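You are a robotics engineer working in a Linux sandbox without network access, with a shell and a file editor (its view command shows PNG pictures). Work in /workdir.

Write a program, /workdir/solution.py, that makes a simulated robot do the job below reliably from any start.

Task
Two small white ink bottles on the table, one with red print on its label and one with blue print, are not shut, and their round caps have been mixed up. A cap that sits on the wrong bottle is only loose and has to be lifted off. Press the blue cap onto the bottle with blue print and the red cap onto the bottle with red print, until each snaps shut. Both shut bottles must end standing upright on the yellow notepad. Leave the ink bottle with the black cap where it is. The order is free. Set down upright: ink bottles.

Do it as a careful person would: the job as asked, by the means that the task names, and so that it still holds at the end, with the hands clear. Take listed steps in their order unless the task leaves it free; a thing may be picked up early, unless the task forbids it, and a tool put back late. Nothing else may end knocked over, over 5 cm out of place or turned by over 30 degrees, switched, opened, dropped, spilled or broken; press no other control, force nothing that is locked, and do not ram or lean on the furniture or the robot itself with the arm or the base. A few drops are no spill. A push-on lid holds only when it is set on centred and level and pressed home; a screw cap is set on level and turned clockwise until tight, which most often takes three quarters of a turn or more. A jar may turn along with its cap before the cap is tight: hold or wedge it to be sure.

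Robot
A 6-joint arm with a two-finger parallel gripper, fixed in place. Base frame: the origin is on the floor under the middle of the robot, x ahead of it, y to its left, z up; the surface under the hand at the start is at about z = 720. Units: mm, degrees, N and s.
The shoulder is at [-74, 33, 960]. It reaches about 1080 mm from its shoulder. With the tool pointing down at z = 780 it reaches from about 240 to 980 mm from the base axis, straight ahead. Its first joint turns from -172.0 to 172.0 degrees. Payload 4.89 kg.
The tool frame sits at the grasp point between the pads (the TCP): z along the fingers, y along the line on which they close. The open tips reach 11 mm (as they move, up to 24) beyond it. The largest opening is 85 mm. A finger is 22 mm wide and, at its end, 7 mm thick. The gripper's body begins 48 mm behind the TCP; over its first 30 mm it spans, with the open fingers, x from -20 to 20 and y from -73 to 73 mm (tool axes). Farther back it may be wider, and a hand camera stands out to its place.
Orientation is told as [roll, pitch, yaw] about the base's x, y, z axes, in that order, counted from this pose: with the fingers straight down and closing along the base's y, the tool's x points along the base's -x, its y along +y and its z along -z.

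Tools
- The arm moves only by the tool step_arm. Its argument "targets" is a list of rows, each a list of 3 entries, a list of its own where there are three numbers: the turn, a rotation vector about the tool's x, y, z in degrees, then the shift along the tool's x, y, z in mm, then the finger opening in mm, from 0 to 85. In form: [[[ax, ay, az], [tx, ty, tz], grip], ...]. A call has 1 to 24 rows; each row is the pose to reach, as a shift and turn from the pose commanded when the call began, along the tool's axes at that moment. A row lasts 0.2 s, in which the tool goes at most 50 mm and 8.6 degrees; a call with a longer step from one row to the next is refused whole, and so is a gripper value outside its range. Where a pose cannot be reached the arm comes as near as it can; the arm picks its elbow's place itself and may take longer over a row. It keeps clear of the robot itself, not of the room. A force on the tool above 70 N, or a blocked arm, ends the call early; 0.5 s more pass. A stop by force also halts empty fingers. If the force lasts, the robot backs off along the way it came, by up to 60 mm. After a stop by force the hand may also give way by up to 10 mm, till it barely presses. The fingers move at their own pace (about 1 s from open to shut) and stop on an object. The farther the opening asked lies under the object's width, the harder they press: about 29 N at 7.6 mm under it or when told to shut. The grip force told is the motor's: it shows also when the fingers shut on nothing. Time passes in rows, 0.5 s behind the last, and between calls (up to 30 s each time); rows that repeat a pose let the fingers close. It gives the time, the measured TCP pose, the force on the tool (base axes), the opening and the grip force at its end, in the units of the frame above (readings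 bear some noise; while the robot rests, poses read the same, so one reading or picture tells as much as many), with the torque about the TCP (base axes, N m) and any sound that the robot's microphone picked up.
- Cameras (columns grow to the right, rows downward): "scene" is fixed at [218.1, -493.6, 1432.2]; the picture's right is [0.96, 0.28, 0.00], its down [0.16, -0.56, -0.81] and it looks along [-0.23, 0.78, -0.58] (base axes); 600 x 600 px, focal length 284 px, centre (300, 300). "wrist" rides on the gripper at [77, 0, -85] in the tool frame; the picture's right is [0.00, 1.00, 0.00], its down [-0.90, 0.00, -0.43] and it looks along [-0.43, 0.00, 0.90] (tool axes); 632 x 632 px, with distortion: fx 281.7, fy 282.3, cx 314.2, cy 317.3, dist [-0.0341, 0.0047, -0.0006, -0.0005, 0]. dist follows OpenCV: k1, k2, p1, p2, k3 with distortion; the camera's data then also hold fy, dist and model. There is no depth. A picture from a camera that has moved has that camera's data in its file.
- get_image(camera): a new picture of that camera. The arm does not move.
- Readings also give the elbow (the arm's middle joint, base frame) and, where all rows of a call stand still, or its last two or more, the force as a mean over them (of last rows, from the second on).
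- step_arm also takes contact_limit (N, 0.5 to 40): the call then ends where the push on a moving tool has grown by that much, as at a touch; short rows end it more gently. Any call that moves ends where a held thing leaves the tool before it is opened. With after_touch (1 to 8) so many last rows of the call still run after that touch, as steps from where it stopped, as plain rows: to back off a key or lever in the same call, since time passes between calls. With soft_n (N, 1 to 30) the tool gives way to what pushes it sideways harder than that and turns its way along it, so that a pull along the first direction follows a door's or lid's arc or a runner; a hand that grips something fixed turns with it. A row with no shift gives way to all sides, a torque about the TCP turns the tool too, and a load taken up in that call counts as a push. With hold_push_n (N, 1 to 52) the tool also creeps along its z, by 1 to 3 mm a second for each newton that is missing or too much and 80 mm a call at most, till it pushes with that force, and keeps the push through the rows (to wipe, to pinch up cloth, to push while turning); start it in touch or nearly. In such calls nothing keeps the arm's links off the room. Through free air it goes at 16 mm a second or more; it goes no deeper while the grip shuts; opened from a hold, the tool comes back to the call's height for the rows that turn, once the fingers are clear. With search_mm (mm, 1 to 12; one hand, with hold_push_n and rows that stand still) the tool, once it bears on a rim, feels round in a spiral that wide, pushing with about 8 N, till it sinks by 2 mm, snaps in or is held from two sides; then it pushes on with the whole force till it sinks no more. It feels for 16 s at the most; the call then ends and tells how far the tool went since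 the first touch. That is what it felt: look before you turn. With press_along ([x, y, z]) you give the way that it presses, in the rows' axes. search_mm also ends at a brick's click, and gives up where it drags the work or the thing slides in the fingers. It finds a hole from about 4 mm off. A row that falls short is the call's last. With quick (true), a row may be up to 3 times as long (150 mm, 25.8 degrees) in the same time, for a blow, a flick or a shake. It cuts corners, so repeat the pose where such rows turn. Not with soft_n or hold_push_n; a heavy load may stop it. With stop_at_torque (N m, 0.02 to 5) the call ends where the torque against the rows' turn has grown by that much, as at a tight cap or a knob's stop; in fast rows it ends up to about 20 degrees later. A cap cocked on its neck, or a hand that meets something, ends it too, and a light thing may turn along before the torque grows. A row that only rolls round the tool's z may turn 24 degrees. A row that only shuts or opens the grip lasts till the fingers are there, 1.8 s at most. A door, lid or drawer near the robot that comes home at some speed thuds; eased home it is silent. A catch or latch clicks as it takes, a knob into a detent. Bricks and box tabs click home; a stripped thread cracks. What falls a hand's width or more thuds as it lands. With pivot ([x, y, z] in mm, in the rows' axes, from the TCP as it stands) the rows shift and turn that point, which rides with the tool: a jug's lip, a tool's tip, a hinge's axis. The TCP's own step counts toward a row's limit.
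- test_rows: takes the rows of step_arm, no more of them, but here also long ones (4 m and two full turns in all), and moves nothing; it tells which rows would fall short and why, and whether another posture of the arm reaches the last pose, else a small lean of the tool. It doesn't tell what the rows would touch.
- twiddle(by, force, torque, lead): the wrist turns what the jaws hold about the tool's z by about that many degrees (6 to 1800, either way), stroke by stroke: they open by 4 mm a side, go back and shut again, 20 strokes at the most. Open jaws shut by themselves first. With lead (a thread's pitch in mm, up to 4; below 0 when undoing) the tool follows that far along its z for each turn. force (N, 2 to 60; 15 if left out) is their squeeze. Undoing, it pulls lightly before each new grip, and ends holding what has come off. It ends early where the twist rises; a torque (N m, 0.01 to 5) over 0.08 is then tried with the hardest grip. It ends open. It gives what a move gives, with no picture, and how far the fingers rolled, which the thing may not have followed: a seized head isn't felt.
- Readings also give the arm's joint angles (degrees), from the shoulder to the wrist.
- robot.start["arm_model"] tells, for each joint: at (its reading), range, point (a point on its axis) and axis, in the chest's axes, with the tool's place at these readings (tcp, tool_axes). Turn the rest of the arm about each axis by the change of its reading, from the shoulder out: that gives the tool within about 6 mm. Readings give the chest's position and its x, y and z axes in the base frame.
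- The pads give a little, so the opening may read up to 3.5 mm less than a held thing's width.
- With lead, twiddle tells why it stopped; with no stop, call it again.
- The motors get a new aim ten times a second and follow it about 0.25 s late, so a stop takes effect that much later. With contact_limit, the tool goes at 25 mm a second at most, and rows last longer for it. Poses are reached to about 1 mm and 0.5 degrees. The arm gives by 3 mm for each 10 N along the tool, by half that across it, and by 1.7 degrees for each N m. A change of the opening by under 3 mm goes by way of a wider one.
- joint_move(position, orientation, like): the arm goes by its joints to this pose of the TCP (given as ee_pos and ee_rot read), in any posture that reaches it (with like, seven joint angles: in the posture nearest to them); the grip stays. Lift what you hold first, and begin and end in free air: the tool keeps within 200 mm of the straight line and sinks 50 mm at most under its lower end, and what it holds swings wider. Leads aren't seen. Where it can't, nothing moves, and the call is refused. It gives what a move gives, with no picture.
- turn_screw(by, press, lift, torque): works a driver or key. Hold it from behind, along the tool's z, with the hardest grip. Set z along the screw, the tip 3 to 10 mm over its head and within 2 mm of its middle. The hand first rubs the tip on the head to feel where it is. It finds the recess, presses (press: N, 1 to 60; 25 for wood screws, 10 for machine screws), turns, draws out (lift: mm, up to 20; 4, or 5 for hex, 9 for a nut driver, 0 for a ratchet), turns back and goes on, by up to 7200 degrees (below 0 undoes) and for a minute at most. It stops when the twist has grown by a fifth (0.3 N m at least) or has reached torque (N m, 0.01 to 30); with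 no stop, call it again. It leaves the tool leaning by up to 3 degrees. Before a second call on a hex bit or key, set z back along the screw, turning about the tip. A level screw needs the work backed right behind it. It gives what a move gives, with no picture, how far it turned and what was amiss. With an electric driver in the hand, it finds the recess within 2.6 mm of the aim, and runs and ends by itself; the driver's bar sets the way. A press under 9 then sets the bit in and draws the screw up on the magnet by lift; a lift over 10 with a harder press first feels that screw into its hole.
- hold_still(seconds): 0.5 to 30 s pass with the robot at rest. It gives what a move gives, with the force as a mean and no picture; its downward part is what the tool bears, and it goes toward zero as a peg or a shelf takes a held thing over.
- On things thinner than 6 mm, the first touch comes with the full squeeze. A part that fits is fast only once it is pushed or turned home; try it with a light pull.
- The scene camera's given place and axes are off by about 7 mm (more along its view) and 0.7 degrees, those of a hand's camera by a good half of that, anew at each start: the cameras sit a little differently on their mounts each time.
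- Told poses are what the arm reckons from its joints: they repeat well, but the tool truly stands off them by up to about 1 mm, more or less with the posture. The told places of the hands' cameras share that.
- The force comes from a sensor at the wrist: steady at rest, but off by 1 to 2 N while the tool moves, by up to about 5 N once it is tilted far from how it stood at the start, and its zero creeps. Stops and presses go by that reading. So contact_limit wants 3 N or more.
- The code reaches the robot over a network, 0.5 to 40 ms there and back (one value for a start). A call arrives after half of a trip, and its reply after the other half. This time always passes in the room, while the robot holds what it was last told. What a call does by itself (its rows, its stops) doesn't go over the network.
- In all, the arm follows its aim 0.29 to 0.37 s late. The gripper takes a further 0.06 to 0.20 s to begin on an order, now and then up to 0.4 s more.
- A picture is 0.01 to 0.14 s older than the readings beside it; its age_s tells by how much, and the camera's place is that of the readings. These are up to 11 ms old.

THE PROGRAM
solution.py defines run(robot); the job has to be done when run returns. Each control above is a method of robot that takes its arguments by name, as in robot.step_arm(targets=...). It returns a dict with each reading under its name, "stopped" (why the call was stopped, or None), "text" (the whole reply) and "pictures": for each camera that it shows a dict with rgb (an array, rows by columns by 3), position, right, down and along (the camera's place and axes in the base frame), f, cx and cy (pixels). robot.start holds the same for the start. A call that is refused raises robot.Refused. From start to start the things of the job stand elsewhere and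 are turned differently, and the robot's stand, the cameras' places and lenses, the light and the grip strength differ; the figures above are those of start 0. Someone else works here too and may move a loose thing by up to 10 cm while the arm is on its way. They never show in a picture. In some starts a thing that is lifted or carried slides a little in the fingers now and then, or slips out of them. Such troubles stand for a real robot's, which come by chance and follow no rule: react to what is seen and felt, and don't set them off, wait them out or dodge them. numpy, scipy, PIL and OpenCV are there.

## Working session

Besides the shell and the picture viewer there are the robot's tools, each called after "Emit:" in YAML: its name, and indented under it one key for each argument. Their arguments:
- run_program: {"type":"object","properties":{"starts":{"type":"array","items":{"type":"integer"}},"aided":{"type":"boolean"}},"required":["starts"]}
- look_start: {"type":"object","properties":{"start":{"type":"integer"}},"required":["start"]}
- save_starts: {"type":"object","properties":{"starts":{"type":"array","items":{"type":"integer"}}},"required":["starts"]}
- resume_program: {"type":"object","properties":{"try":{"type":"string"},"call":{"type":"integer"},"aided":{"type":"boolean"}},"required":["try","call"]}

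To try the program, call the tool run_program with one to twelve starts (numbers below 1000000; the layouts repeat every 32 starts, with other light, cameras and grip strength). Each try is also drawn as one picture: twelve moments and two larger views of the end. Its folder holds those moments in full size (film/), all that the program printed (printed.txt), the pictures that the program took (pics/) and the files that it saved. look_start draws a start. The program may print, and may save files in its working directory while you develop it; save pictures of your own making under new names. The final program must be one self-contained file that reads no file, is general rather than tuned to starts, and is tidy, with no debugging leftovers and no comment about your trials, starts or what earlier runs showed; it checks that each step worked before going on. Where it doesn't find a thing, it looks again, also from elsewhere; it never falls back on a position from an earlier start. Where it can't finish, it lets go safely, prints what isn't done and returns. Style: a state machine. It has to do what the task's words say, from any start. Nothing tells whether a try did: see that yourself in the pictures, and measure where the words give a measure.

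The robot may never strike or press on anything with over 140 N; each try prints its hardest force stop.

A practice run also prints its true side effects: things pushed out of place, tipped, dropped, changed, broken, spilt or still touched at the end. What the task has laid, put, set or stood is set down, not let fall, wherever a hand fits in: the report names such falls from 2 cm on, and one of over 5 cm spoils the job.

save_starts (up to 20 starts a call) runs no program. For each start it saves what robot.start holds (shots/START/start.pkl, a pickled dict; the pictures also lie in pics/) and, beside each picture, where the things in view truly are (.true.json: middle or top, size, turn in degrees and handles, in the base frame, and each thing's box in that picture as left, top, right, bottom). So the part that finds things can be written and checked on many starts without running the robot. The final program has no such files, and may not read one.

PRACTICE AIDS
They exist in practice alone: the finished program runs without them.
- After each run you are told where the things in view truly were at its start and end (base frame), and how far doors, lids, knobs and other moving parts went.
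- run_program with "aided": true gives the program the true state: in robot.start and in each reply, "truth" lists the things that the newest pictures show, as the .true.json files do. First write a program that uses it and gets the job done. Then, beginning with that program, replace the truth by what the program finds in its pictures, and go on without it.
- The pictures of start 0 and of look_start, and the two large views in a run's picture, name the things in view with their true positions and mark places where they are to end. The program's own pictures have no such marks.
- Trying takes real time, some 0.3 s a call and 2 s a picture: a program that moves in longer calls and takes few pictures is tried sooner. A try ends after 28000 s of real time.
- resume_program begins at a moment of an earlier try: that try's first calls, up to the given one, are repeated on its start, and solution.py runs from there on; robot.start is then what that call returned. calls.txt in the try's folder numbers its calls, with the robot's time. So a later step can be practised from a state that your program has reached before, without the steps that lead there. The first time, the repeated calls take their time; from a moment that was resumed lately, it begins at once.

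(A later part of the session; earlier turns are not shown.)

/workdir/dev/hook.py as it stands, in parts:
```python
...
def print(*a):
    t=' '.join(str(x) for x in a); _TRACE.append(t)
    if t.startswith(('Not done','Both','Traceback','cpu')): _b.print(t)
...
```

View /tmp/e32.png

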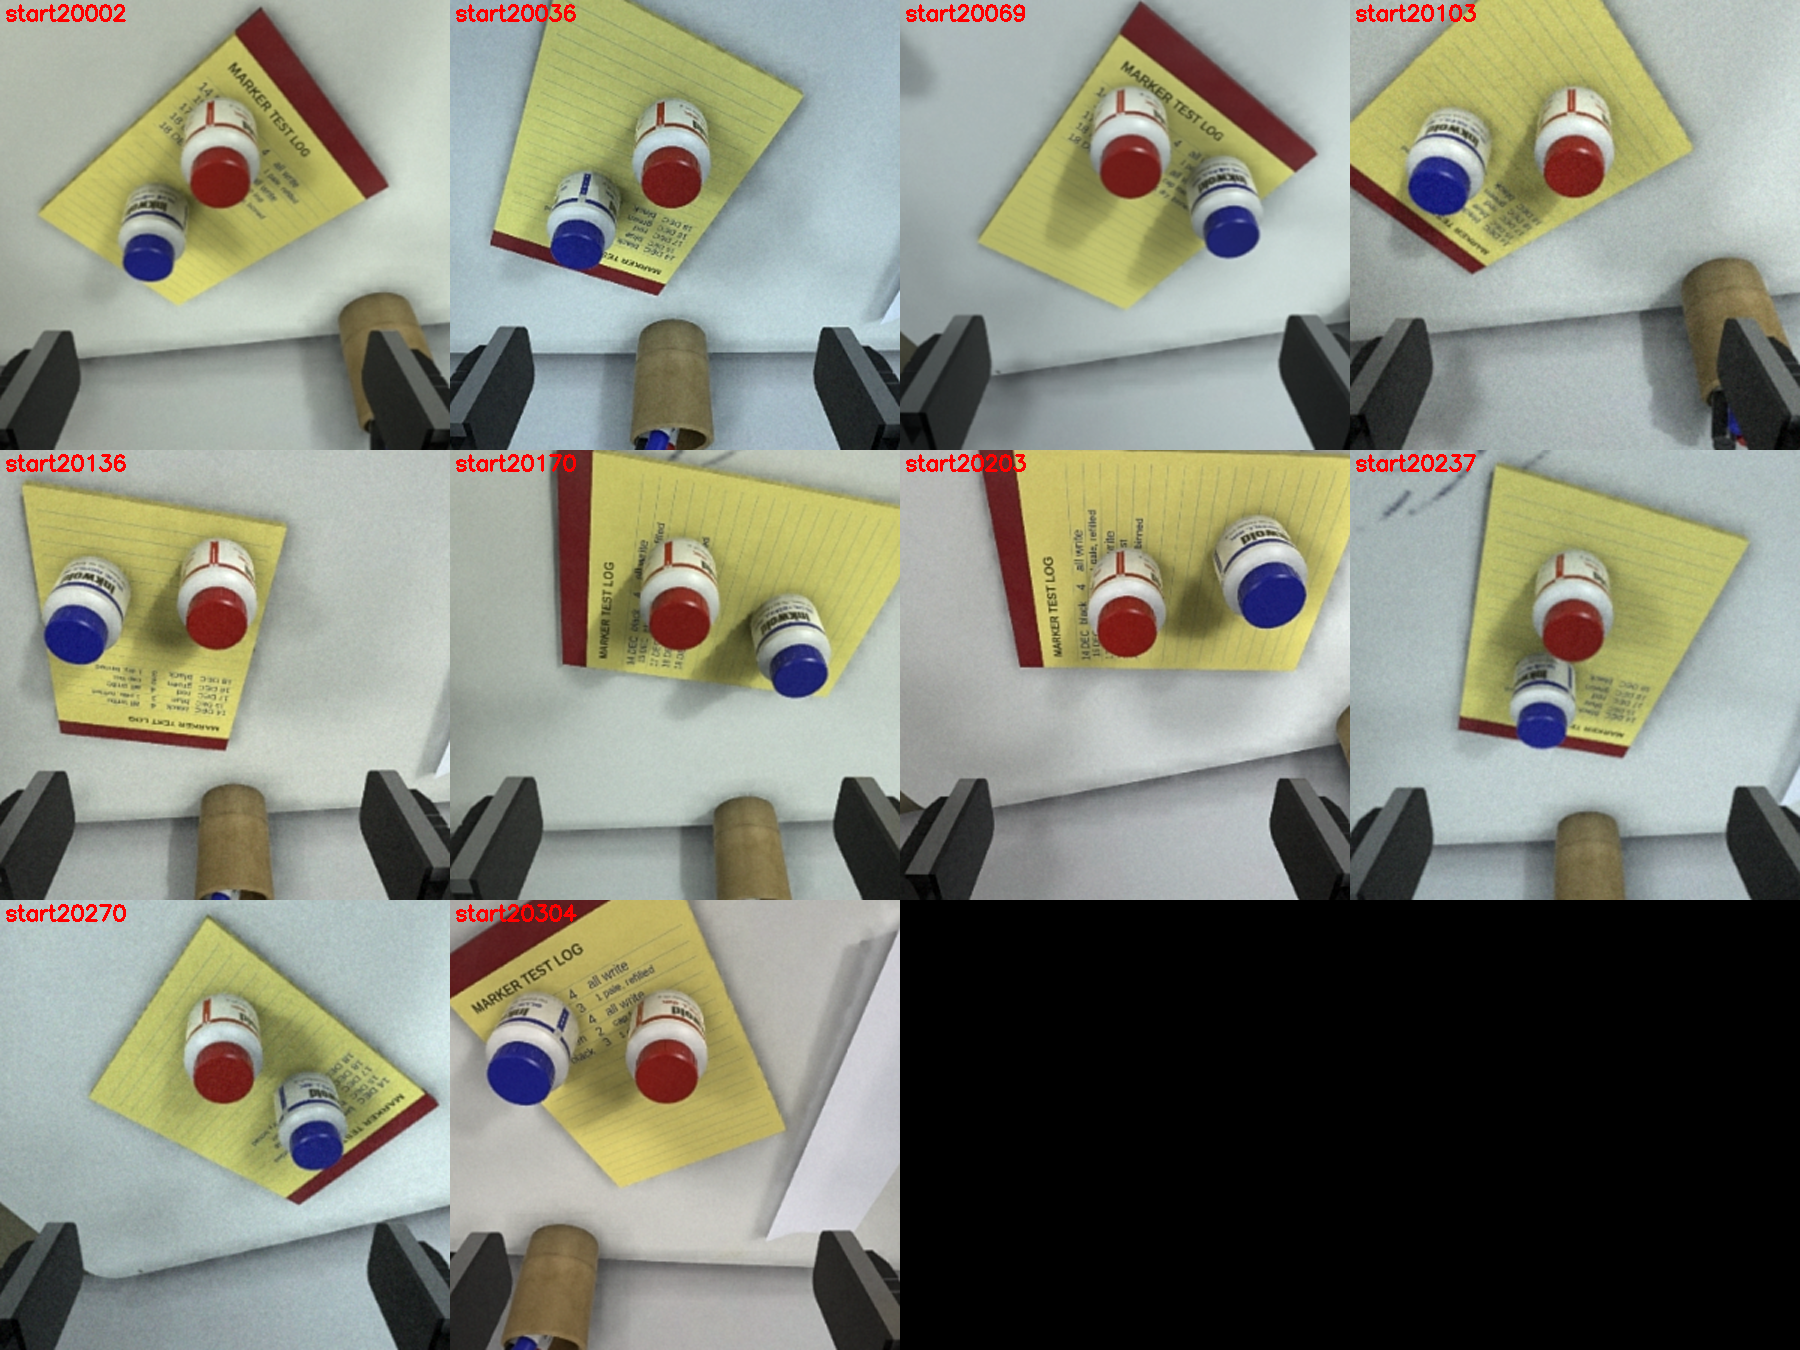

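View /tmp/e33.png

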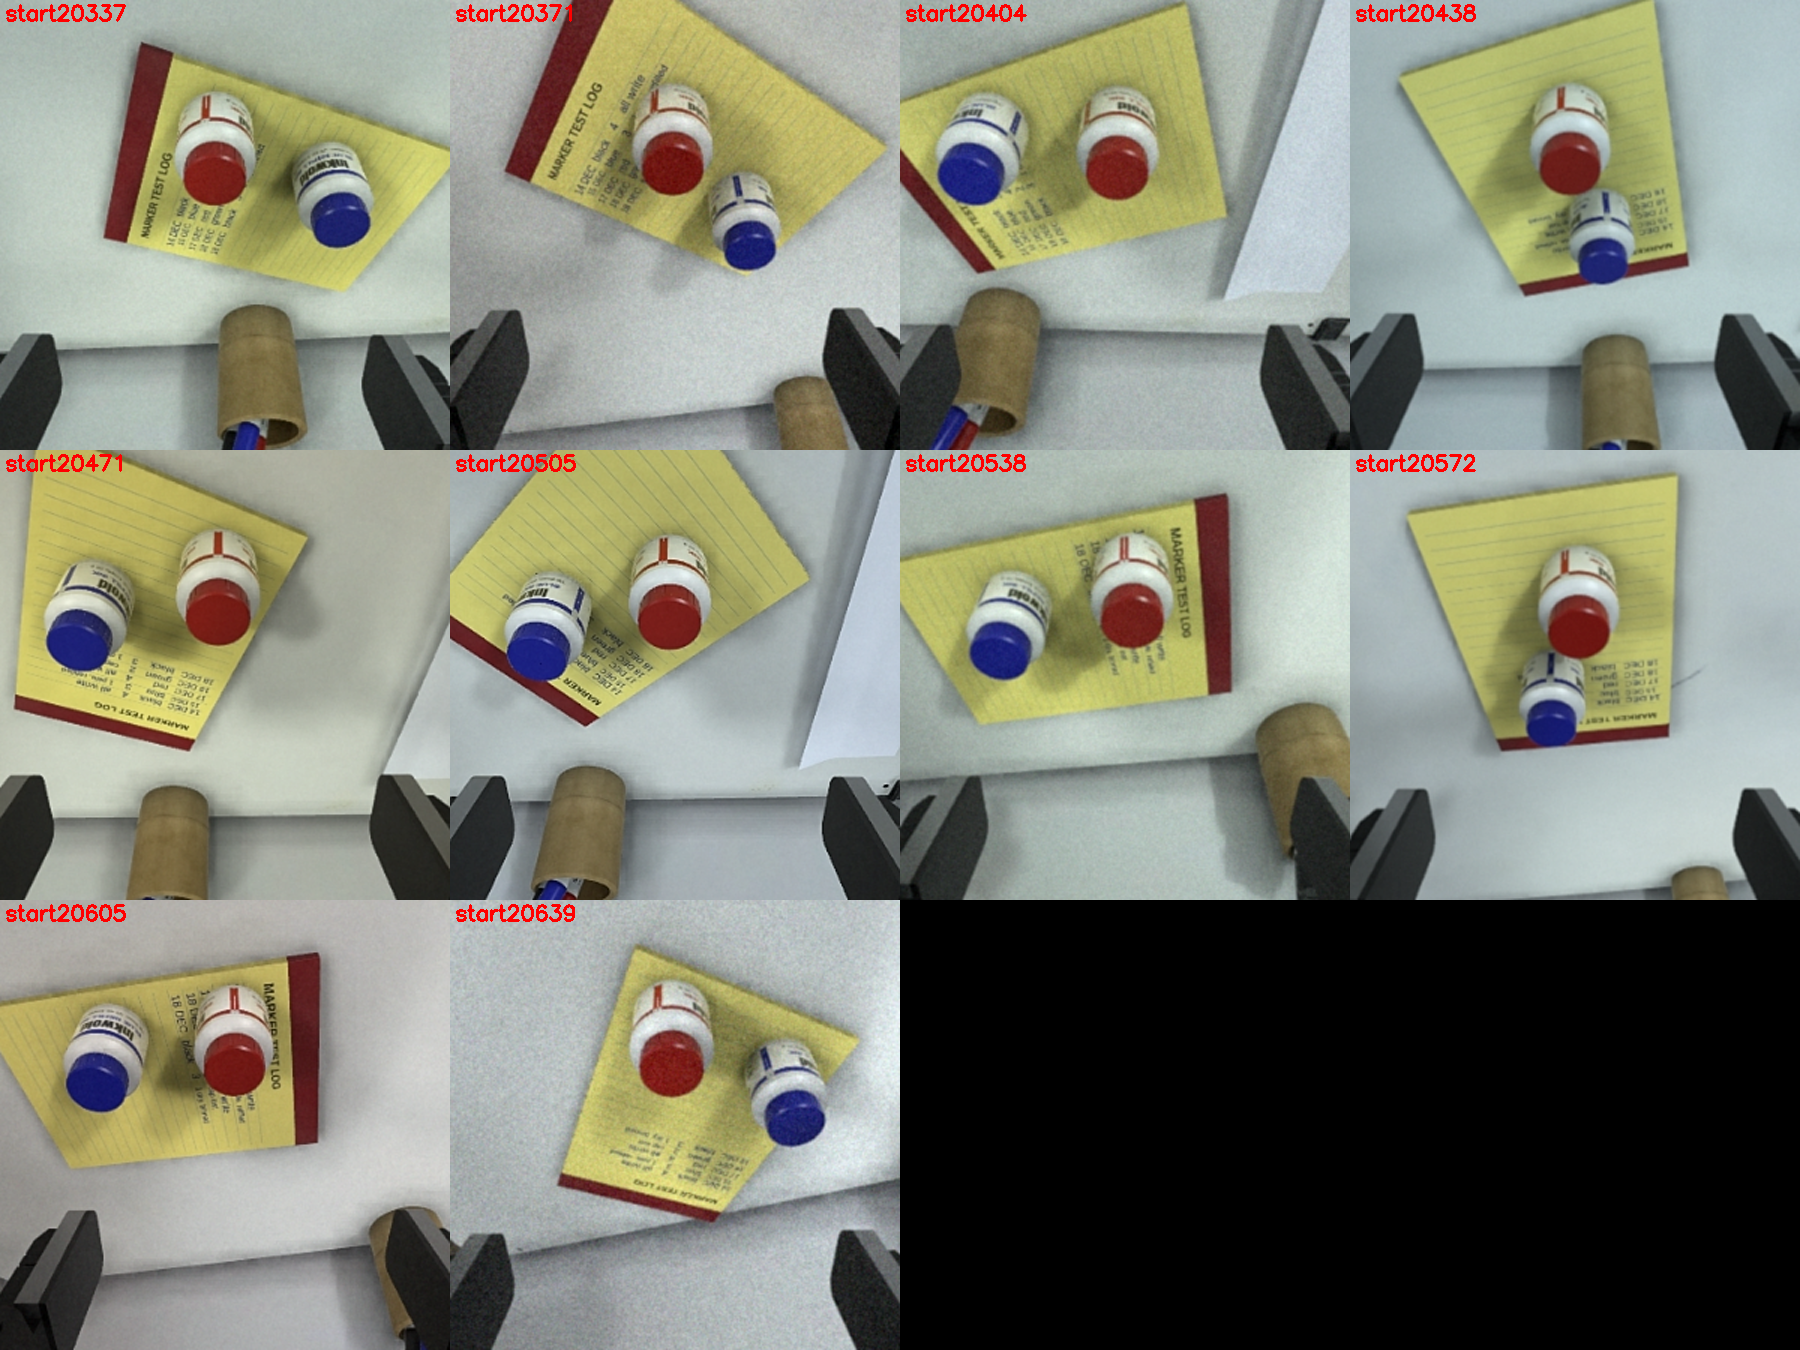

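```bash
cd /workdir && sed -n 40,110p runs/032_start20002/calls.txt | tr '\n' '|'; echo; tail -2 runs/032_start20002/calls.txt; grep -h -A1 -B3 "snap" runs/030_start5/trace.txt | cut -c1-260 | head -12
```

```text
40 50.0 s step_arm|41 51.1 s hold_still|42 51.1 s get_image|43 52.6 s step_arm|44 54.8 s step_arm|45 55.9 s hold_still|46 55.9 s get_image|47 57.4 s step_arm|48 59.8 s step_arm|49 60.9 s hold_still|50 60.9 s get_image|51 62.4 s step_arm|52 66.0 s step_arm|53 67.2 s hold_still|54 67.2 s get_image|55 69.0 s step_arm|56 70.1 s hold_still|57 70.1 s get_image|58 71.8 s step_arm|59 72.9 s hold_still|60 73.0 s get_image|61 75.8 s step_arm|62 79.7 s step_arm|63 82.6 s step_arm|64 84.0 s step_arm|65 85.8 s step_arm|66 87.5 s step_arm|67 88.6 s hold_still|68 88.6 s get_image|69 90.7 s step_arm|70 91.8 s hold_still|71 91.8 s get_image|72 93.4 s step_arm|73 94.5 s hold_still|74 94.5 s get_image|75 96.2 s step_arm|76 97.7 s step_arm|77 99.3 s step_arm|78 104.1 s step_arm|79 105.5 s step_arm|80 107.0 s step_arm|81 109.6 s step_arm|82 110.7 s hold_still|83 110.7 s get_image|84 113.7 s step_arm|85 114.8 s hold_still|86 114.8 s get_image|87 116.8 s step_arm|88 118.0 s hold_still|89 118.0 s get_image|90 119.6 s step_arm|91 120.7 s hold_still|92 120.7 s get_image|93 122.2 s step_arm|94 124.4 s step_arm|95 125.5 s hold_still|96 125.6 s get_image|97 127.0 s step_arm|98 129.4 s step_arm|99 130.6 s hold_still|100 130.6 s get_image|101 135.7 s step_arm|102 136.8 s hold_still|103 136.8 s get_image|104 140.4 s step_arm|105 141.8 s step_arm|106 143.2 s step_arm|107 145.9 s step_arm|108 147.0 s hold_still|109 147.0 s get_image|110 149.1 s step_arm|
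176 241.1 s hold_still
177 241.1 s get_image
  #58 72.3 p[146.7, 922.8, 804.7] r[0.1, -12.6, 84.7] f[0.3, 0.1, 0.3] g31.6/22 ['mean force: [0.3, 0.26, 0.03]'] TRUE cap in hand [ 1.82 -1.12 18.75] tilt 0
  #59 76.1 p[146.5, 923.1, 792.6] r[0.1, -12.6, 84.7] f[0.8, 0.3, 0.9] g31.6/22 ['stopped in row 17: the force on the tool changed by as much as was ask'] TRUE cap in hand [ 1.32 -1.26 19.79] tilt 0
STATE press_cap blue
  #60 79.4 p[146.6, 923.5, 791.2] r[0.0, -12.7, 84.7] f[0.6, 0.7, 2.1] g31.6/22 ['heard: snap', 'stopped in row 12: the force on the tool changed by as much as was ask'] TRUE cap in hand [ 1.67 -1.16 19.31] tilt 0
  #61 80.9 p[146.4, 923.3, 790.5] r[0.0, -12.7, 84.7] f[0.2, -0.1, -0.2] g51.6/0 ['mean force: [0.31, 0.17, 0.53]'] TRUE cap in hand [ 1.3  -1.34 18.67] tilt 0
--
  #100 130.9 p[249.2, 760.9, 803.5] r[-0.2, 0.2, 76.1] f[0.4, -0.6, 0.0] g32.1/22 ['mean force: [0.3, -0.39, 0.11]'] TRUE cap in hand [-0.35 -0.69 18.5 ] tilt 1
  #101 134.4 p[249.3, 761.2, 791.4] r[-0.1, 0.2, 76.1] f[0.4, 0.0, 0.8] g32.1/22 ['stopped in row 15: the force on the tool changed by as much as was ask'] TRUE cap in hand [-0.04 -0.7  18.4 ] tilt 1
STATE press_cap red
  #102 137.4 p[249.5, 761.9, 788.5] r[-0.2, -0.2, 76.2] f[0.1, -1.2, 16.8] g31.6/22 ['heard: snap'] TRUE cap in hand [-0.16 -0.4  16.5 ] tilt 0
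  #103 139.3 p[249.5, 761.8, 788.6] r[-0.2, -0.3, 76.2] f[0.5, -0.1, 0.2] g52.1/0 ['mean force: [0.44, -0.04, 0.59]'] TRUE cap in hand [-0.23 -0.38 16.6 ] tilt 0
```

```bash
cd /workdir && cat > solution.py <<'E'
def run(robot):
    print(robot.start["text"][:700])
    for t in robot.start.get("truth", []):
        if "refill" in t["name"]:
            print(t)
E
```

```text
(no output)
```

Emit:
resume_program:
  try: "032_start20002"
  call: 78
  aided: true

```text
start 20002: the program ran to its end; ended at 104 s after 0 calls; force stops 0; side effects: refill blue/cap is still touched; picture: runs/034_start20002/film.png
truly, at the start (base frame, mm): ink refill pot middle [565.0, 609.0, 748.0], turned -114.0 degrees; ink refill pot middle [594.0, 311.0, 748.0], turned -45.0 degrees; test log pad middle [812.0, 525.0, 724.0], turned 76.0 degrees; refill pot cap middle [594.0, 311.0, 772.0], turned -45.0 degrees; refill pot cap middle [750.0, 170.0, 772.0], turned -45.0 degrees; ink refill pot middle [750.0, 170.0, 748.0], turned -45.0 degrees; refill pot cap middle [757.0, 332.0, 727.0], turned -45.0 degrees
truly, at the end (base frame, mm): ink refill pot middle [566.0, 610.0, 748.0], turned -114.0 degrees; ink refill pot middle [594.0, 311.0, 748.0], turned -45.0 degrees; test log pad middle [812.0, 525.0, 724.0], turned 76.0 degrees; refill pot cap middle [567.0, 610.0, 773.0], turned -25.0 degrees; paper strip middle [534.0, 783.0, 724.0], its own corners [[396.0, 710.0, 720.0], [463.0, 645.0, 738.0], [671.0, 857.0, 733.0], [603.0, 923.0, 720.0]], 100% lying open; ruler middle [352.0, 621.0, 721.0], turned -43.0 degrees; pen cup middle [841.0, 741.0, 773.0], turned -45.0 degrees
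time_s: 104.1
ee_pos: [566.3, 610.4, 803.1]
ee_rot: [0.0, -0.3, 50.8]
ft_force: [-3.0, -3.7, 31.5]
torque: [-0.22, 0.18, 0.01]
grip_width: 0.0
finger_force: 11.7
joint angles: [40.6, 51.6, 0.0, 65.8, 117.6, 89.9, -10.2]
elbow: [307.9, 222.2, 1224.1]
joints allow a turn about the tool's z of: [180.0, -160.0]
chest position: [-0.6, -0.5, 960.2]
chest axes: [[1.0, 0.0, 0.0007], [0.0, 1.0, 0.0007], [-0.0007, -0.0007, 1.0]]
{'name': 'ink refill pot', 'centre': [566.0, 610.0, 748.0], 'size': [44.0, 44.0, 56.0], 'yaw': -114.0, 'tilt': 0, 'foot_top_z': [720.0, 776.0]}
{'name': 'ink refill pot', 'centre': [594.0, 311.0, 748.0], 'size': [44.0, 44.0, 56.0], 'yaw': -45.0, 'tilt': 0, 'foot_top_z': [720.0, 776.0]}
{'name': 'refill pot cap', 'centre': [567.0, 610.0, 773.0], 'size': [32.0, 32.0, 13.0], 'yaw': -25.0, 'tilt': 0, 'foot_top_z': [766.0, 780.0]}
{'name': 'refill pot cap', 'centre': [757.0, 332.0, 727.0], 'size': [32.0, 32.0, 13.0], 'yaw': -45.0, 'tilt': 0, 'foot_top_z': [720.0, 733.0]}
```

Emit:
resume_program:
  try: "032_start20002"
  call: 79
  aided: true

```text
start 20002: the program ran to its end; ended at 106 s after 0 calls; force stops 0; side effects: none; picture: runs/035_start20002/film.png
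truly, at the start (base frame, mm): ink refill pot middle [565.0, 609.0, 748.0], turned -114.0 degrees; ink refill pot middle [594.0, 311.0, 748.0], turned -45.0 degrees; test log pad middle [812.0, 525.0, 724.0], turned 76.0 degrees; refill pot cap middle [594.0, 311.0, 772.0], turned -45.0 degrees; refill pot cap middle [750.0, 170.0, 772.0], turned -45.0 degrees; ink refill pot middle [750.0, 170.0, 748.0], turned -45.0 degrees; refill pot cap middle [757.0, 332.0, 727.0], turned -45.0 degrees
truly, at the end (base frame, mm): ink refill pot middle [566.0, 610.0, 748.0], turned -114.0 degrees; ink refill pot middle [594.0, 311.0, 748.0], turned -45.0 degrees; test log pad middle [812.0, 525.0, 724.0], turned 76.0 degrees; refill pot cap middle [566.0, 610.0, 773.0], turned -25.0 degrees; paper strip middle [534.0, 783.0, 724.0], its own corners [[396.0, 710.0, 720.0], [463.0, 645.0, 738.0], [671.0, 857.0, 733.0], [603.0, 923.0, 720.0]], 100% lying open; ruler middle [352.0, 621.0, 721.0], turned -43.0 degrees; pen cup middle [841.0, 741.0, 773.0], turned -45.0 degrees
time_s: 105.5
ee_pos: [565.4, 609.3, 804.7]
ee_rot: [0.2, 0.1, 50.8]
ft_force: [0.2, 0.2, 0.0]
mean force: [-0.01, 0.31, 0.28]
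torque: [-0.04, 0.04, 0.0]
grip_width: 0.0
finger_force: 16.4
joint angles: [40.5, 51.3, 0.0, 65.8, 117.0, 89.9, -10.2]
elbow: [307.0, 221.1, 1226.2]
joints allow a turn about the tool's z of: [180.0, -160.0]
chest position: [0.1, -0.1, 959.9]
chest axes: [[1.0, 0.0, 0.0], [0.0, 1.0, 0.0], [0.0, 0.0, 1.0]]
{'name': 'ink refill pot', 'centre': [566.0, 610.0, 748.0], 'size': [44.0, 44.0, 56.0], 'yaw': -114.0, 'tilt': 0, 'foot_top_z': [720.0, 776.0]}
{'name': 'ink refill pot', 'centre': [594.0, 311.0, 748.0], 'size': [44.0, 44.0, 56.0], 'yaw': -45.0, 'tilt': 0, 'foot_top_z': [720.0, 776.0]}
{'name': 'refill pot cap', 'centre': [566.0, 610.0, 773.0], 'size': [32.0, 32.0, 13.0], 'yaw': -25.0, 'tilt': 0, 'foot_top_z': [767.0, 780.0]}
```

Emit:
resume_program:
  try: "032_start20002"
  call: 177
  aided: true

```text
start 20002: the program ran to its end; ended at 241 s after 0 calls; force stops 0; side effects: none; picture: runs/036_start20002/film.png
truly, at the start (base frame, mm): ink refill pot middle [565.0, 609.0, 748.0], turned -114.0 degrees; ink refill pot middle [594.0, 311.0, 748.0], turned -45.0 degrees; test log pad middle [812.0, 525.0, 724.0], turned 76.0 degrees; refill pot cap middle [594.0, 311.0, 772.0], turned -45.0 degrees; refill pot cap middle [750.0, 170.0, 772.0], turned -45.0 degrees; ink refill pot middle [750.0, 170.0, 748.0], turned -45.0 degrees; refill pot cap middle [757.0, 332.0, 727.0], turned -45.0 degrees
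truly, at the end (base frame, mm): ink refill pot middle [697.0, 556.0, 753.0], turned -112.0 degrees; ink refill pot middle [594.0, 311.0, 748.0], turned -45.0 degrees; test log pad middle [812.0, 525.0, 724.0], turned 76.0 degrees; refill pot cap middle [691.0, 558.0, 777.0], turned -25.0 degrees; marker cap middle [835.0, 715.0, 846.0], turned 1.0 degrees; marker cap middle [853.0, 716.0, 848.0], turned -4.0 degrees; marker cap middle [845.0, 732.0, 848.0], turned -24.0 degrees; marker cap middle [864.0, 729.0, 848.0], turned -116.0 degrees; marker middle [830.0, 731.0, 794.0], turned 1.0 degrees; marker middle [846.0, 729.0, 794.0], turned -4.0 degrees; marker middle [841.0, 745.0, 795.0], turned -24.0 degrees; pen cup middle [841.0, 741.0, 773.0], turned -45.0 degrees; refill pot cap middle [757.0, 332.0, 727.0], turned -45.0 degrees; paper strip middle [534.0, 783.0, 724.0], its own corners [[396.0, 710.0, 720.0], [463.0, 645.0, 738.0], [671.0, 857.0, 733.0], [603.0, 923.0, 720.0]], 100% lying open; refill pot cap middle [750.0, 170.0, 772.0], turned -45.0 degrees
taken
{'name': 'ink refill pot', 'centre': [697.0, 556.0, 753.0], 'size': [44.0, 44.0, 56.0], 'yaw': -112.0, 'tilt': 17, 'foot_top_z': [719.0, 787.0]}
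{'name': 'ink refill pot', 'centre': [594.0, 311.0, 748.0], 'size': [44.0, 44.0, 56.0], 'yaw': -45.0, 'tilt': 0, 'foot_top_z': [720.0, 776.0]}
{'name': 'refill pot cap', 'centre': [691.0, 558.0, 777.0], 'size': [32.0, 32.0, 13.0], 'yaw': -25.0, 'tilt': 17, 'foot_top_z': [766.0, 789.0]}
{'name': 'refill pot cap', 'centre': [757.0, 332.0, 727.0], 'size': [32.0, 32.0, 13.0], 'yaw': -45.0, 'tilt': 0, 'foot_top_z': [720.0, 733.0]}
{'name': 'refill pot cap', 'centre': [750.0, 170.0, 772.0], 'size': [32.0, 32.0, 13.0], 'yaw': -45.0, 'tilt': 0, 'foot_top_z': [765.0, 779.0]}
```

```bash
cd /workdir && cp dev/final_v3.py solution.py && cmp solution.py runs/033_start20639/solution.py && echo restored
```

```text
restored
```

```bash
cd /workdir && for f in runs/*/trace.txt; do python3 - "$f" <<'E'
import sys,re
T=open(sys.argv[1]).read().split('\n')
S=[(i,l.split()[1]) for i,l in enumerate(T) if l.startswith('STATE') and 'plan' not in l]
for k,(i,s) in enumerate(S[:-2]):
    if s=='press_cap' and S[k+1][1]=='push_cap':
        seg=T[i-3:S[k+2][0]]
        print(sys.argv[1],'line',i,'->',S[k+2][1],'snap lines:',[j+i-3 for j,l in enumerate(seg) if 'snap' in l])
E
done; echo; grep -c "STATE press_cap" runs/*/trace.txt | awk -F: '{s+=$2} END {print s, "presses"}'
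n=$(grep -n "STATE push_cap" runs/028_start30/trace.txt | head -1 | cut -d: -f1); sed -n "$((n-16)),$((n+20))p" runs/028_start30/trace.txt | cut -c1-290
```

```text
runs/015_start42/trace.txt line 78 -> take_cap snap lines: [95]
runs/021_start48/trace.txt line 66 -> take_bottle snap lines: [68]
runs/025_start8/trace.txt line 164 -> take_bottle snap lines: [166]
runs/026_start22/trace.txt line 80 -> take_cap snap lines: [97]
runs/028_start30/trace.txt line 609 -> take_bottle snap lines: [626]

202 presses
  #536 picture
     measured None [254.38 618.51 775.49] lean 0 to 0
     held [ 0.26 -0.55  8.65] twist -0.0 True
  #537 807.7 p[253.7, 619.1, 852.1] r[0.1, -0.1, 72.6] f[0.4, 0.0, 0.8] g31.7/28 ['mean force: [0.43, -0.39, 0.81]'] TRUE cap in hand [-0.92 -0.04 14.1 ] tilt 0
  #539 picture
     held [ 0.16 -0.63  8.23] twist -0.0 True
  #540 811.8 p[253.7, 619.1, 801.0] r[0.1, -0.1, 72.6] f[0.3, -0.1, 1.0] g31.7/29 ['mean force: [0.55, -0.37, 0.96]'] TRUE cap in hand [ 0.03 -0.34 15.  ] tilt 0
  #541 813.1 p[253.7, 619.1, 798.8] r[0.1, -0.1, 72.6] f[0.3, -0.1, 1.0] g31.7/28 ['mean force: [0.28, -0.25, 1.36]'] TRUE cap in hand [ 0.03 -0.34 14.8 ] tilt 0
  #542 814.3 p[254.3, 618.9, 800.6] r[0.1, -0.1, 72.6] f[0.6, -0.3, 1.1] g31.7/28 ['mean force: [0.57, -0.2, 1.17]'] TRUE cap in hand [ 0.02  0.29 14.6 ] tilt 0
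  #543 815.6 p[254.3, 618.7, 798.8] r[0.1, -0.1, 72.6] f[0.0, -0.1, 1.2] g31.7/28 ['mean force: [0.42, -0.27, 1.26]'] TRUE cap in hand [-0.17  0.35 14.8 ] tilt 0
  #544 819.0 p[254.3, 618.8, 787.8] r[0.1, -0.1, 72.6] f[0.9, -0.4, 1.3] g31.7/28 ['stopped in row 14: the force on the tool changed by as much as was ask'] TRUE cap in hand [-0.08  0.32 14.8 ] tilt 0
STATE press_cap blue
  #545 821.4 p[254.3, 618.8, 787.8] r[0.1, -0.1, 72.6] f[0.8, -0.3, 2.3] g31.7/28 ['stopped in row 10: the force on the tool changed by as much as was ask'] TRUE cap in hand [-0.08  0.32 14.8 ] tilt 0
  #546 822.9 p[254.3, 618.8, 787.8] r[0.1, -0.1, 72.6] f[0.8, -0.1, 1.4] g51.5/0 ['mean force: [0.89, -0.31, 1.65]'] TRUE cap in hand [-0.08  0.32 14.8 ] tilt 0
  #547 824.7 p[253.8, 618.1, 818.4] r[0.1, -0.1, 72.6] f[0.2, -0.3, 0.6] g51.5/0 ['mean force: [0.12, -0.26, 0.48]']
STATE plan blue
STATE push_cap blue
  #548 826.4 p[246.3, 591.4, 905.2] r[-0.2, -20.1, 72.7] f[0.6, 0.2, 0.6] g85.1/0 ['mean force: [0.09, -0.13, 1.23]']
  #550 picture
     saw [('blue', 'B', 'blue', [254.9, 619.5, 778.5]), (None, 'B', 'red', [300.0, 495.9, 776.0])]
  #551 830.1 p[315.6, 644.3, 823.4] r[0.2, 0.0, 72.2] f[-0.2, -0.7, 1.4] g52.5/0 ['mean force: [0.4, 0.06, 0.68]']
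  #553 picture
  #554 832.9 p[219.0, 674.4, 823.7] r[0.2, 0.0, 72.2] f[-0.1, -0.2, 0.9] g52.5/0 ['mean force: [-0.22, 0.13, 0.84]']
  #556 picture
     measured blue [254.73 619.13 778.83] lean 0 to 0
  #557 835.9 p[219.1, 674.4, 823.7] r[0.2, 0.0, 72.2] f[0.5, -0.4, 0.5] g0.0/23 ['mean force: [0.14, -0.14, 0.77]']
  #558 837.4 p[255.3, 620.2, 822.3] r[0.2, 0.0, 72.2] f[0.6, -0.1, 0.6] g0.0/22 ['mean force: [0.74, -0.53, 0.45]']
  #559 839.0 p[254.6, 618.5, 806.0] r[0.2, 0.0, 72.2] f[0.6, 0.1, 1.3] g0.0/23 ['mean force: [0.45, -0.08, 1.14]']
  #560 844.3 p[255.0, 619.7, 802.2] r[0.2, -0.1, 72.2] f[0.6, 0.7, 4.0] g0.0/18 ['heard: snap', 'stopped in row 21: the force on the tool changed by as much as was ask']
  #561 846.0 p[254.4, 618.3, 821.5] r[0.2, 0.0, 72.2] f[0.8, 0.5, 1.1] g0.0/22 ['mean force: [0.44, 0.22, 0.8]']
STATE plan blue
STATE take_bottle blue
  #562 848.4 p[204.0, 870.8, 986.7] r[-0.3, -10.0, 80.6] f[0.2, 0.0, 0.4] g85.1/0 ['mean force: [0.09, 0.29, 1.45]']
  #564 picture
     saw []
     pad (array([206.17, 872.45, 728.  ]), array([144.78, 188.73]), 10.124671936035156)
  #565 853.6 p[246.9, 592.3, 905.4] r[0.2, -20.0, 72.7] f[0.0, 0.4, 0.8] g85.1/0 ['mean force: [0.31, -0.73, 1.17]']
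```

```bash
cd /workdir && sed -n "62,92p" runs/021_start48/trace.txt | cut -c1-290; echo ....; sed -n "160,188p" runs/025_start8/trace.txt | cut -c1-290
```

```text
  #55 68.4 p[199.9, 831.7, 854.1] r[-0.3, -0.1, 80.2] f[-0.3, 0.6, -0.5] g31.2/36 ['mean force: [-0.18, -0.26, -0.15]'] TRUE cap in hand [ 1.69 -0.3  16.1 ] tilt 1
  #57 picture
     held [0.14 0.48 8.56] twist -0.0 True
  #58 72.4 p[199.8, 831.7, 803.3] r[-0.3, -0.1, 80.2] f[0.4, 0.0, 0.3] g31.2/35 ['mean force: [0.06, -0.08, 0.2]'] TRUE cap in hand [ 0.68 -0.23 16.3 ] tilt 1
  #59 76.6 p[199.5, 831.7, 789.2] r[-0.3, -0.1, 80.2] f[0.1, -0.2, 1.1] g31.2/36 ['stopped in row 18: the force on the tool changed by as much as was ask'] TRUE cap in hand [ 0.63 -0.53 16.2 ] tilt 1
STATE press_cap blue
  #60 79.6 p[200.0, 831.9, 788.3] r[0.0, -0.2, 80.2] f[0.3, 0.0, 1.3] g31.2/36 ['stopped in row 12: the force on the tool changed by as much as was ask'] TRUE cap in hand [ 0.94 -0.15 16.3 ] tilt 1
  #61 81.0 p[199.3, 831.8, 788.0] r[0.0, -0.2, 80.2] f[-0.1, -0.3, 0.1] g51.6/0 ['mean force: [0.02, -0.14, 0.38]', 'heard: snap'] TRUE cap in hand [ 0.73 -0.83 16.  ] tilt 0
  #62 82.9 p[199.5, 831.9, 818.2] r[0.0, -0.2, 80.2] f[0.1, 0.3, -0.3] g51.6/0 ['mean force: [-0.11, -0.09, -0.26]']
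STATE plan blue
STATE push_cap blue
  #63 84.5 p[194.7, 803.1, 906.6] r[0.3, -20.0, 80.7] f[0.6, 0.3, 0.3] g85.2/0 ['mean force: [0.63, 0.31, 0.62]']
  #65 picture
     saw [('blue', 'B', 'blue', [199.4, 831.9, 778.5]), ('red', '-', None, [299.4, 770.9, 733.4])]
  #66 87.6 p[256.0, 865.3, 824.5] r[-0.2, -0.1, 80.3] f[-0.4, -0.3, 0.4] g52.4/0 ['mean force: [0.19, 0.04, 0.21]']
  #68 picture
  #69 90.4 p[157.3, 881.4, 823.7] r[-0.2, -0.1, 80.3] f[0.1, -0.1, -0.2] g52.4/0 ['mean force: [-0.18, -0.02, 0.05]']
  #71 picture
     measured blue [199.44 831.98 779.11] lean 0 to 0
  #72 93.4 p[157.5, 881.4, 823.7] r[-0.2, -0.1, 80.3] f[0.1, -0.2, 0.4] g0.0/29 ['mean force: [0.13, -0.12, 0.24]']
  #73 94.8 p[199.4, 832.0, 822.4] r[-0.2, -0.1, 80.3] f[0.2, 0.2, -0.2] g0.0/29 ['mean force: [0.13, -0.14, -0.12]']
  #74 96.5 p[199.7, 832.1, 806.4] r[-0.2, -0.1, 80.3] f[-0.3, -0.1, 0.0] g0.0/29 ['mean force: [-0.28, 0.04, 0.21]']
  #75 101.3 p[200.1, 833.3, 801.4] r[-0.3, -0.5, 80.3] f[-0.7, -4.0, 28.4] g0.0/26 
  #76 103.0 p[200.1, 832.1, 806.2] r[-0.2, -0.1, 80.3] f[0.1, -0.3, 0.0] g0.0/29 ['mean force: [-0.05, 0.0, -0.15]']
STATE take_bottle blue
  #77 104.4 p[200.2, 832.1, 822.7] r[-0.2, -0.1, 80.3] f[-0.3, 0.1, -0.1] g0.0/29 ['mean force: [-0.06, -0.25, -0.01]']
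  #78 106.6 p[-2.1, 895.5, 987.6] r[0.0, -10.1, 93.9] f[0.7, 0.4, -0.2] g85.2/0 ['mean force: [-0.2, 0.26, 0.44]']
  #80 picture
     saw [('blue', 'B', 'blue', [199.2, 832.9, 778.5])]
     pad (array([ -0.48, 895.29, 728.  ]), array([145.42, 189.12]), 32.2756462097168)
  #81 110.6 p[195.3, 804.8, 905.4] r[0.2, -19.7, 80.5] f[0.5, 0.5, 0.2] g85.2/0 ['mean force: [1.01, 0.34, 0.53]']
....
  #143 180.7 p[301.4, 673.6, 801.4] r[0.1, 0.4, 70.5] f[0.1, -0.4, 0.2] g31.6/38 ['mean force: [0.3, -0.39, 0.13]'] TRUE cap in hand [ 1.53 -0.18 15.41] tilt 0
  #144 182.0 p[300.6, 672.8, 799.4] r[0.1, 0.4, 70.5] f[0.1, -0.2, 0.0] g31.6/38 ['mean force: [0.46, -0.33, -0.26]'] TRUE cap in hand [ 0.85  0.27 15.41] tilt 0
  #145 183.2 p[301.4, 673.5, 801.3] r[0.1, 0.4, 70.5] f[0.7, -0.8, 0.0] g31.6/38 ['mean force: [0.59, -0.59, 0.15]'] TRUE cap in hand [ 1.44 -0.15 15.31] tilt 0
  #146 184.5 p[300.7, 672.8, 799.5] r[0.1, 0.4, 70.5] f[0.7, -0.4, 0.1] g31.6/38 ['mean force: [0.79, -0.48, -0.22]'] TRUE cap in hand [ 0.89  0.37 14.51] tilt 0
  #147 187.9 p[300.6, 673.0, 788.4] r[0.1, 0.4, 70.5] f[0.8, -1.2, 1.1] g31.6/38 ['stopped in row 14: the force on the tool changed by as much as was ask'] TRUE cap in hand [ 1.04  0.2  15.41] tilt 0
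STATE press_cap red
  #148 190.5 p[301.0, 673.7, 788.3] r[0.1, 0.4, 70.5] f[0.9, -0.9, 2.3] g31.6/38 ['stopped in row 10: the force on the tool changed by as much as was ask'] TRUE cap in hand [ 1.83  0.35 15.31] tilt 0
  #149 192.0 p[300.9, 673.6, 787.4] r[0.1, 0.4, 70.5] f[0.7, -0.5, 0.1] g51.6/0 ['mean force: [0.79, -0.66, 0.67]', 'heard: snap'] TRUE cap in hand [ 1.37 -0.65 14.41] tilt 0
  #150 193.8 p[300.7, 673.5, 818.2] r[0.1, 0.4, 70.5] f[0.0, -0.9, -0.5] g51.6/0 ['mean force: [0.33, -0.7, -0.1]']
STATE plan red
STATE push_cap red
  #151 195.5 p[290.3, 645.6, 904.7] r[-0.2, -20.0, 70.5] f[0.0, -0.6, -1.2] g85.2/0 ['mean force: [-0.14, -1.17, -0.52]']
  #153 picture
     saw [('blue', '-', None, [234.4, 736.8, 720.0], 180), ('red', 'B', 'red', [301.5, 673.5, 778.5]), (None, 'B', 'blue', [218.0, 671.3, 776.0])]
  #154 198.8 p[362.6, 696.3, 823.3] r[0.0, -0.2, 70.5] f[0.6, -1.1, -0.4] g52.4/0 ['mean force: [0.46, -0.64, -0.44]']
  #156 picture
  #157 201.6 p[268.9, 730.2, 824.2] r[0.0, -0.2, 70.5] f[0.8, -0.6, 0.3] g52.4/0 ['mean force: [0.47, -0.45, 0.02]']
  #159 picture
     measured red [301.5  672.81 778.99] lean 0 to 0
  #160 204.7 p[269.0, 730.1, 824.3] r[0.0, -0.2, 70.5] f[0.8, -0.9, -0.3] g0.0/29 ['mean force: [0.53, -0.59, 0.05]']
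  #161 206.2 p[301.3, 673.0, 822.5] r[0.0, -0.2, 70.4] f[-0.1, -0.7, -0.2] g0.0/28 ['mean force: [0.75, -1.17, -0.46]']
  #162 207.8 p[301.5, 673.1, 806.4] r[0.0, -0.2, 70.5] f[0.1, -0.1, 0.9] g0.0/29 ['mean force: [0.13, -0.22, 0.66]']
  #163 212.7 p[302.4, 674.1, 802.8] r[0.0, -0.5, 70.5] f[-3.8, -6.1, 35.7] g0.0/27 
  #164 214.2 p[301.5, 673.0, 804.4] r[0.0, -0.2, 70.5] f[0.7, -1.1, 0.2] g0.0/29 ['mean force: [0.74, -0.82, 0.57]']
STATE take_bottle red
  #165 215.7 p[301.6, 673.0, 823.3] r[0.0, -0.2, 70.5] f[0.4, -1.7, -0.5] g0.0/28 ['mean force: [0.14, -1.07, -0.29]']
  #166 218.2 p[210.3, 886.1, 986.8] r[0.1, -9.8, 80.4] f[0.5, -0.8, -0.2] g84.8/0 ['mean force: [-0.15, -0.92, -0.17]']
  #168 picture
     saw [('blue', '-', None, [234.9, 736.6, 720.0], 180)]
```

```bash
cd /workdir && python3 - <<'E'
import glob,re,collections
rows=[]
for f in sorted(glob.glob('runs/*/trace.txt')):
    T=open(f).read().split('\n')
    for i,l in enumerate(T):
        if l.startswith('STATE press_cap'):
            w=['snap' in T[j] for j in (i-1,i+1,i+2,i+3) if j<len(T)]
            rows.append((tuple(w),f))
c=collections.Counter(r[0] for r in rows); print('snap heard in (lower, press, release, rise):'); print(c)
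for r in rows:
    if r[0]!=(False,True,False,False): print(r)
E
```

```text
snap heard in (lower, press, release, rise):
Counter({(False, True, False, False): 197, (False, False, False, False): 3, (False, False, True, False): 2})
((False, False, False, False), 'runs/015_start42/trace.txt')
((False, False, True, False), 'runs/021_start48/trace.txt')
((False, False, True, False), 'runs/025_start8/trace.txt')
((False, False, False, False), 'runs/026_start22/trace.txt')
((False, False, False, False), 'runs/028_start30/trace.txt')
```

```bash
cd /workdir && cat > solution.py <<'E'
def run(robot):
    print([l for l in robot.start["text"].splitlines() if l.startswith(("time", "ee_pos", "ft_", "grip_w", "heard", "stopped"))])
E
```

```text
(no output)
```

Emit:
resume_program:
  try: "032_start20002"
  call: 63

```text
start 20002: the program ran to its end; ended at 83 s after 0 calls; force stops 0; side effects: refill blue/cap is still touched; picture: runs/037_start20002/film.png
truly, at the start (base frame, mm): ink refill pot middle [565.0, 609.0, 748.0], turned -114.0 degrees; ink refill pot middle [594.0, 311.0, 748.0], turned -45.0 degrees; test log pad middle [812.0, 525.0, 724.0], turned 76.0 degrees; refill pot cap middle [594.0, 311.0, 772.0], turned -45.0 degrees; refill pot cap middle [750.0, 170.0, 772.0], turned -45.0 degrees; ink refill pot middle [750.0, 170.0, 748.0], turned -45.0 degrees; refill pot cap middle [757.0, 332.0, 727.0], turned -45.0 degrees
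truly, at the end (base frame, mm): ink refill pot middle [565.0, 609.0, 748.0], turned -114.0 degrees; ink refill pot middle [594.0, 311.0, 748.0], turned -45.0 degrees; test log pad middle [812.0, 525.0, 724.0], turned 76.0 degrees; refill pot cap middle [566.0, 609.0, 773.0], turned -25.0 degrees; paper strip middle [534.0, 783.0, 724.0], its own corners [[396.0, 710.0, 720.0], [463.0, 645.0, 738.0], [671.0, 857.0, 733.0], [603.0, 923.0, 720.0]], 100% lying open; ruler middle [352.0, 621.0, 721.0], turned -43.0 degrees; pen cup middle [841.0, 741.0, 773.0], turned -45.0 degrees; edge clip middle [621.0, 986.0, 711.0], turned -45.0 degrees
['time_s: 82.6', 'ee_pos: [565.4, 608.7, 788.6]', 'ft_force: [-0.4, 0.1, 2.6]', 'grip_width: 31.2', "stopped in row 12: the force on the tool changed by as much as was asked; the commanded pose now lies on the row's line, as far along as the tool got"]
```

Emit:
resume_program:
  try: "032_start20002"
  call: 64

```text
start 20002: the program ran to its end; ended at 84 s after 0 calls; force stops 0; side effects: none; picture: runs/038_start20002/film.png
truly, at the start (base frame, mm): ink refill pot middle [565.0, 609.0, 748.0], turned -114.0 degrees; ink refill pot middle [594.0, 311.0, 748.0], turned -45.0 degrees; test log pad middle [812.0, 525.0, 724.0], turned 76.0 degrees; refill pot cap middle [594.0, 311.0, 772.0], turned -45.0 degrees; refill pot cap middle [750.0, 170.0, 772.0], turned -45.0 degrees; ink refill pot middle [750.0, 170.0, 748.0], turned -45.0 degrees; refill pot cap middle [757.0, 332.0, 727.0], turned -45.0 degrees
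truly, at the end (base frame, mm): ink refill pot middle [565.0, 609.0, 748.0], turned -114.0 degrees; ink refill pot middle [594.0, 311.0, 748.0], turned -45.0 degrees; test log pad middle [812.0, 525.0, 724.0], turned 76.0 degrees; refill pot cap middle [566.0, 609.0, 773.0], turned -25.0 degrees; paper strip middle [534.0, 783.0, 724.0], its own corners [[396.0, 710.0, 720.0], [463.0, 645.0, 738.0], [671.0, 857.0, 733.0], [603.0, 923.0, 720.0]], 100% lying open; ruler middle [352.0, 621.0, 721.0], turned -43.0 degrees; pen cup middle [841.0, 741.0, 773.0], turned -45.0 degrees; edge clip middle [621.0, 986.0, 711.0], turned -45.0 degrees
['time_s: 84.0', 'ee_pos: [565.4, 608.7, 787.6]', 'ft_force: [0.2, -0.4, 0.0]', 'grip_width: 51.6', 'heard: snap']
```

```bash
cd /workdir && cp dev/final_v3.py solution.py && cmp solution.py runs/033_start20639/solution.py && echo restored
```

```text
restored
```

```bash
cd /workdir && for d in runs/03[123]_*; do cmp -s solution.py $d/solution.py || echo "differs: $d"; done; ls -d runs/03[123]_* | wc -l; python3 -m py_compile solution.py && wc -l solution.py && tail -3 solution.py; grep -H "left the tool" runs/03[123]_*/printed.txt | cut -c1-60; grep -L "Both bottles are shut" runs/03[123]_*/printed.txt
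```

```text
32
1597 solution.py

def run(robot):
    Job(robot).run()
runs/031_start10016/printed.txt:carry_bottle: a move was sto
runs/031_start10051/printed.txt:carry_bottle: a move was sto
runs/032_start20170/printed.txt:carry_bottle: a move was sto
runs/032_start20203/printed.txt:set_cap: a move was stopped 
runs/033_start20471/printed.txt:carry_bottle: a move was sto
```

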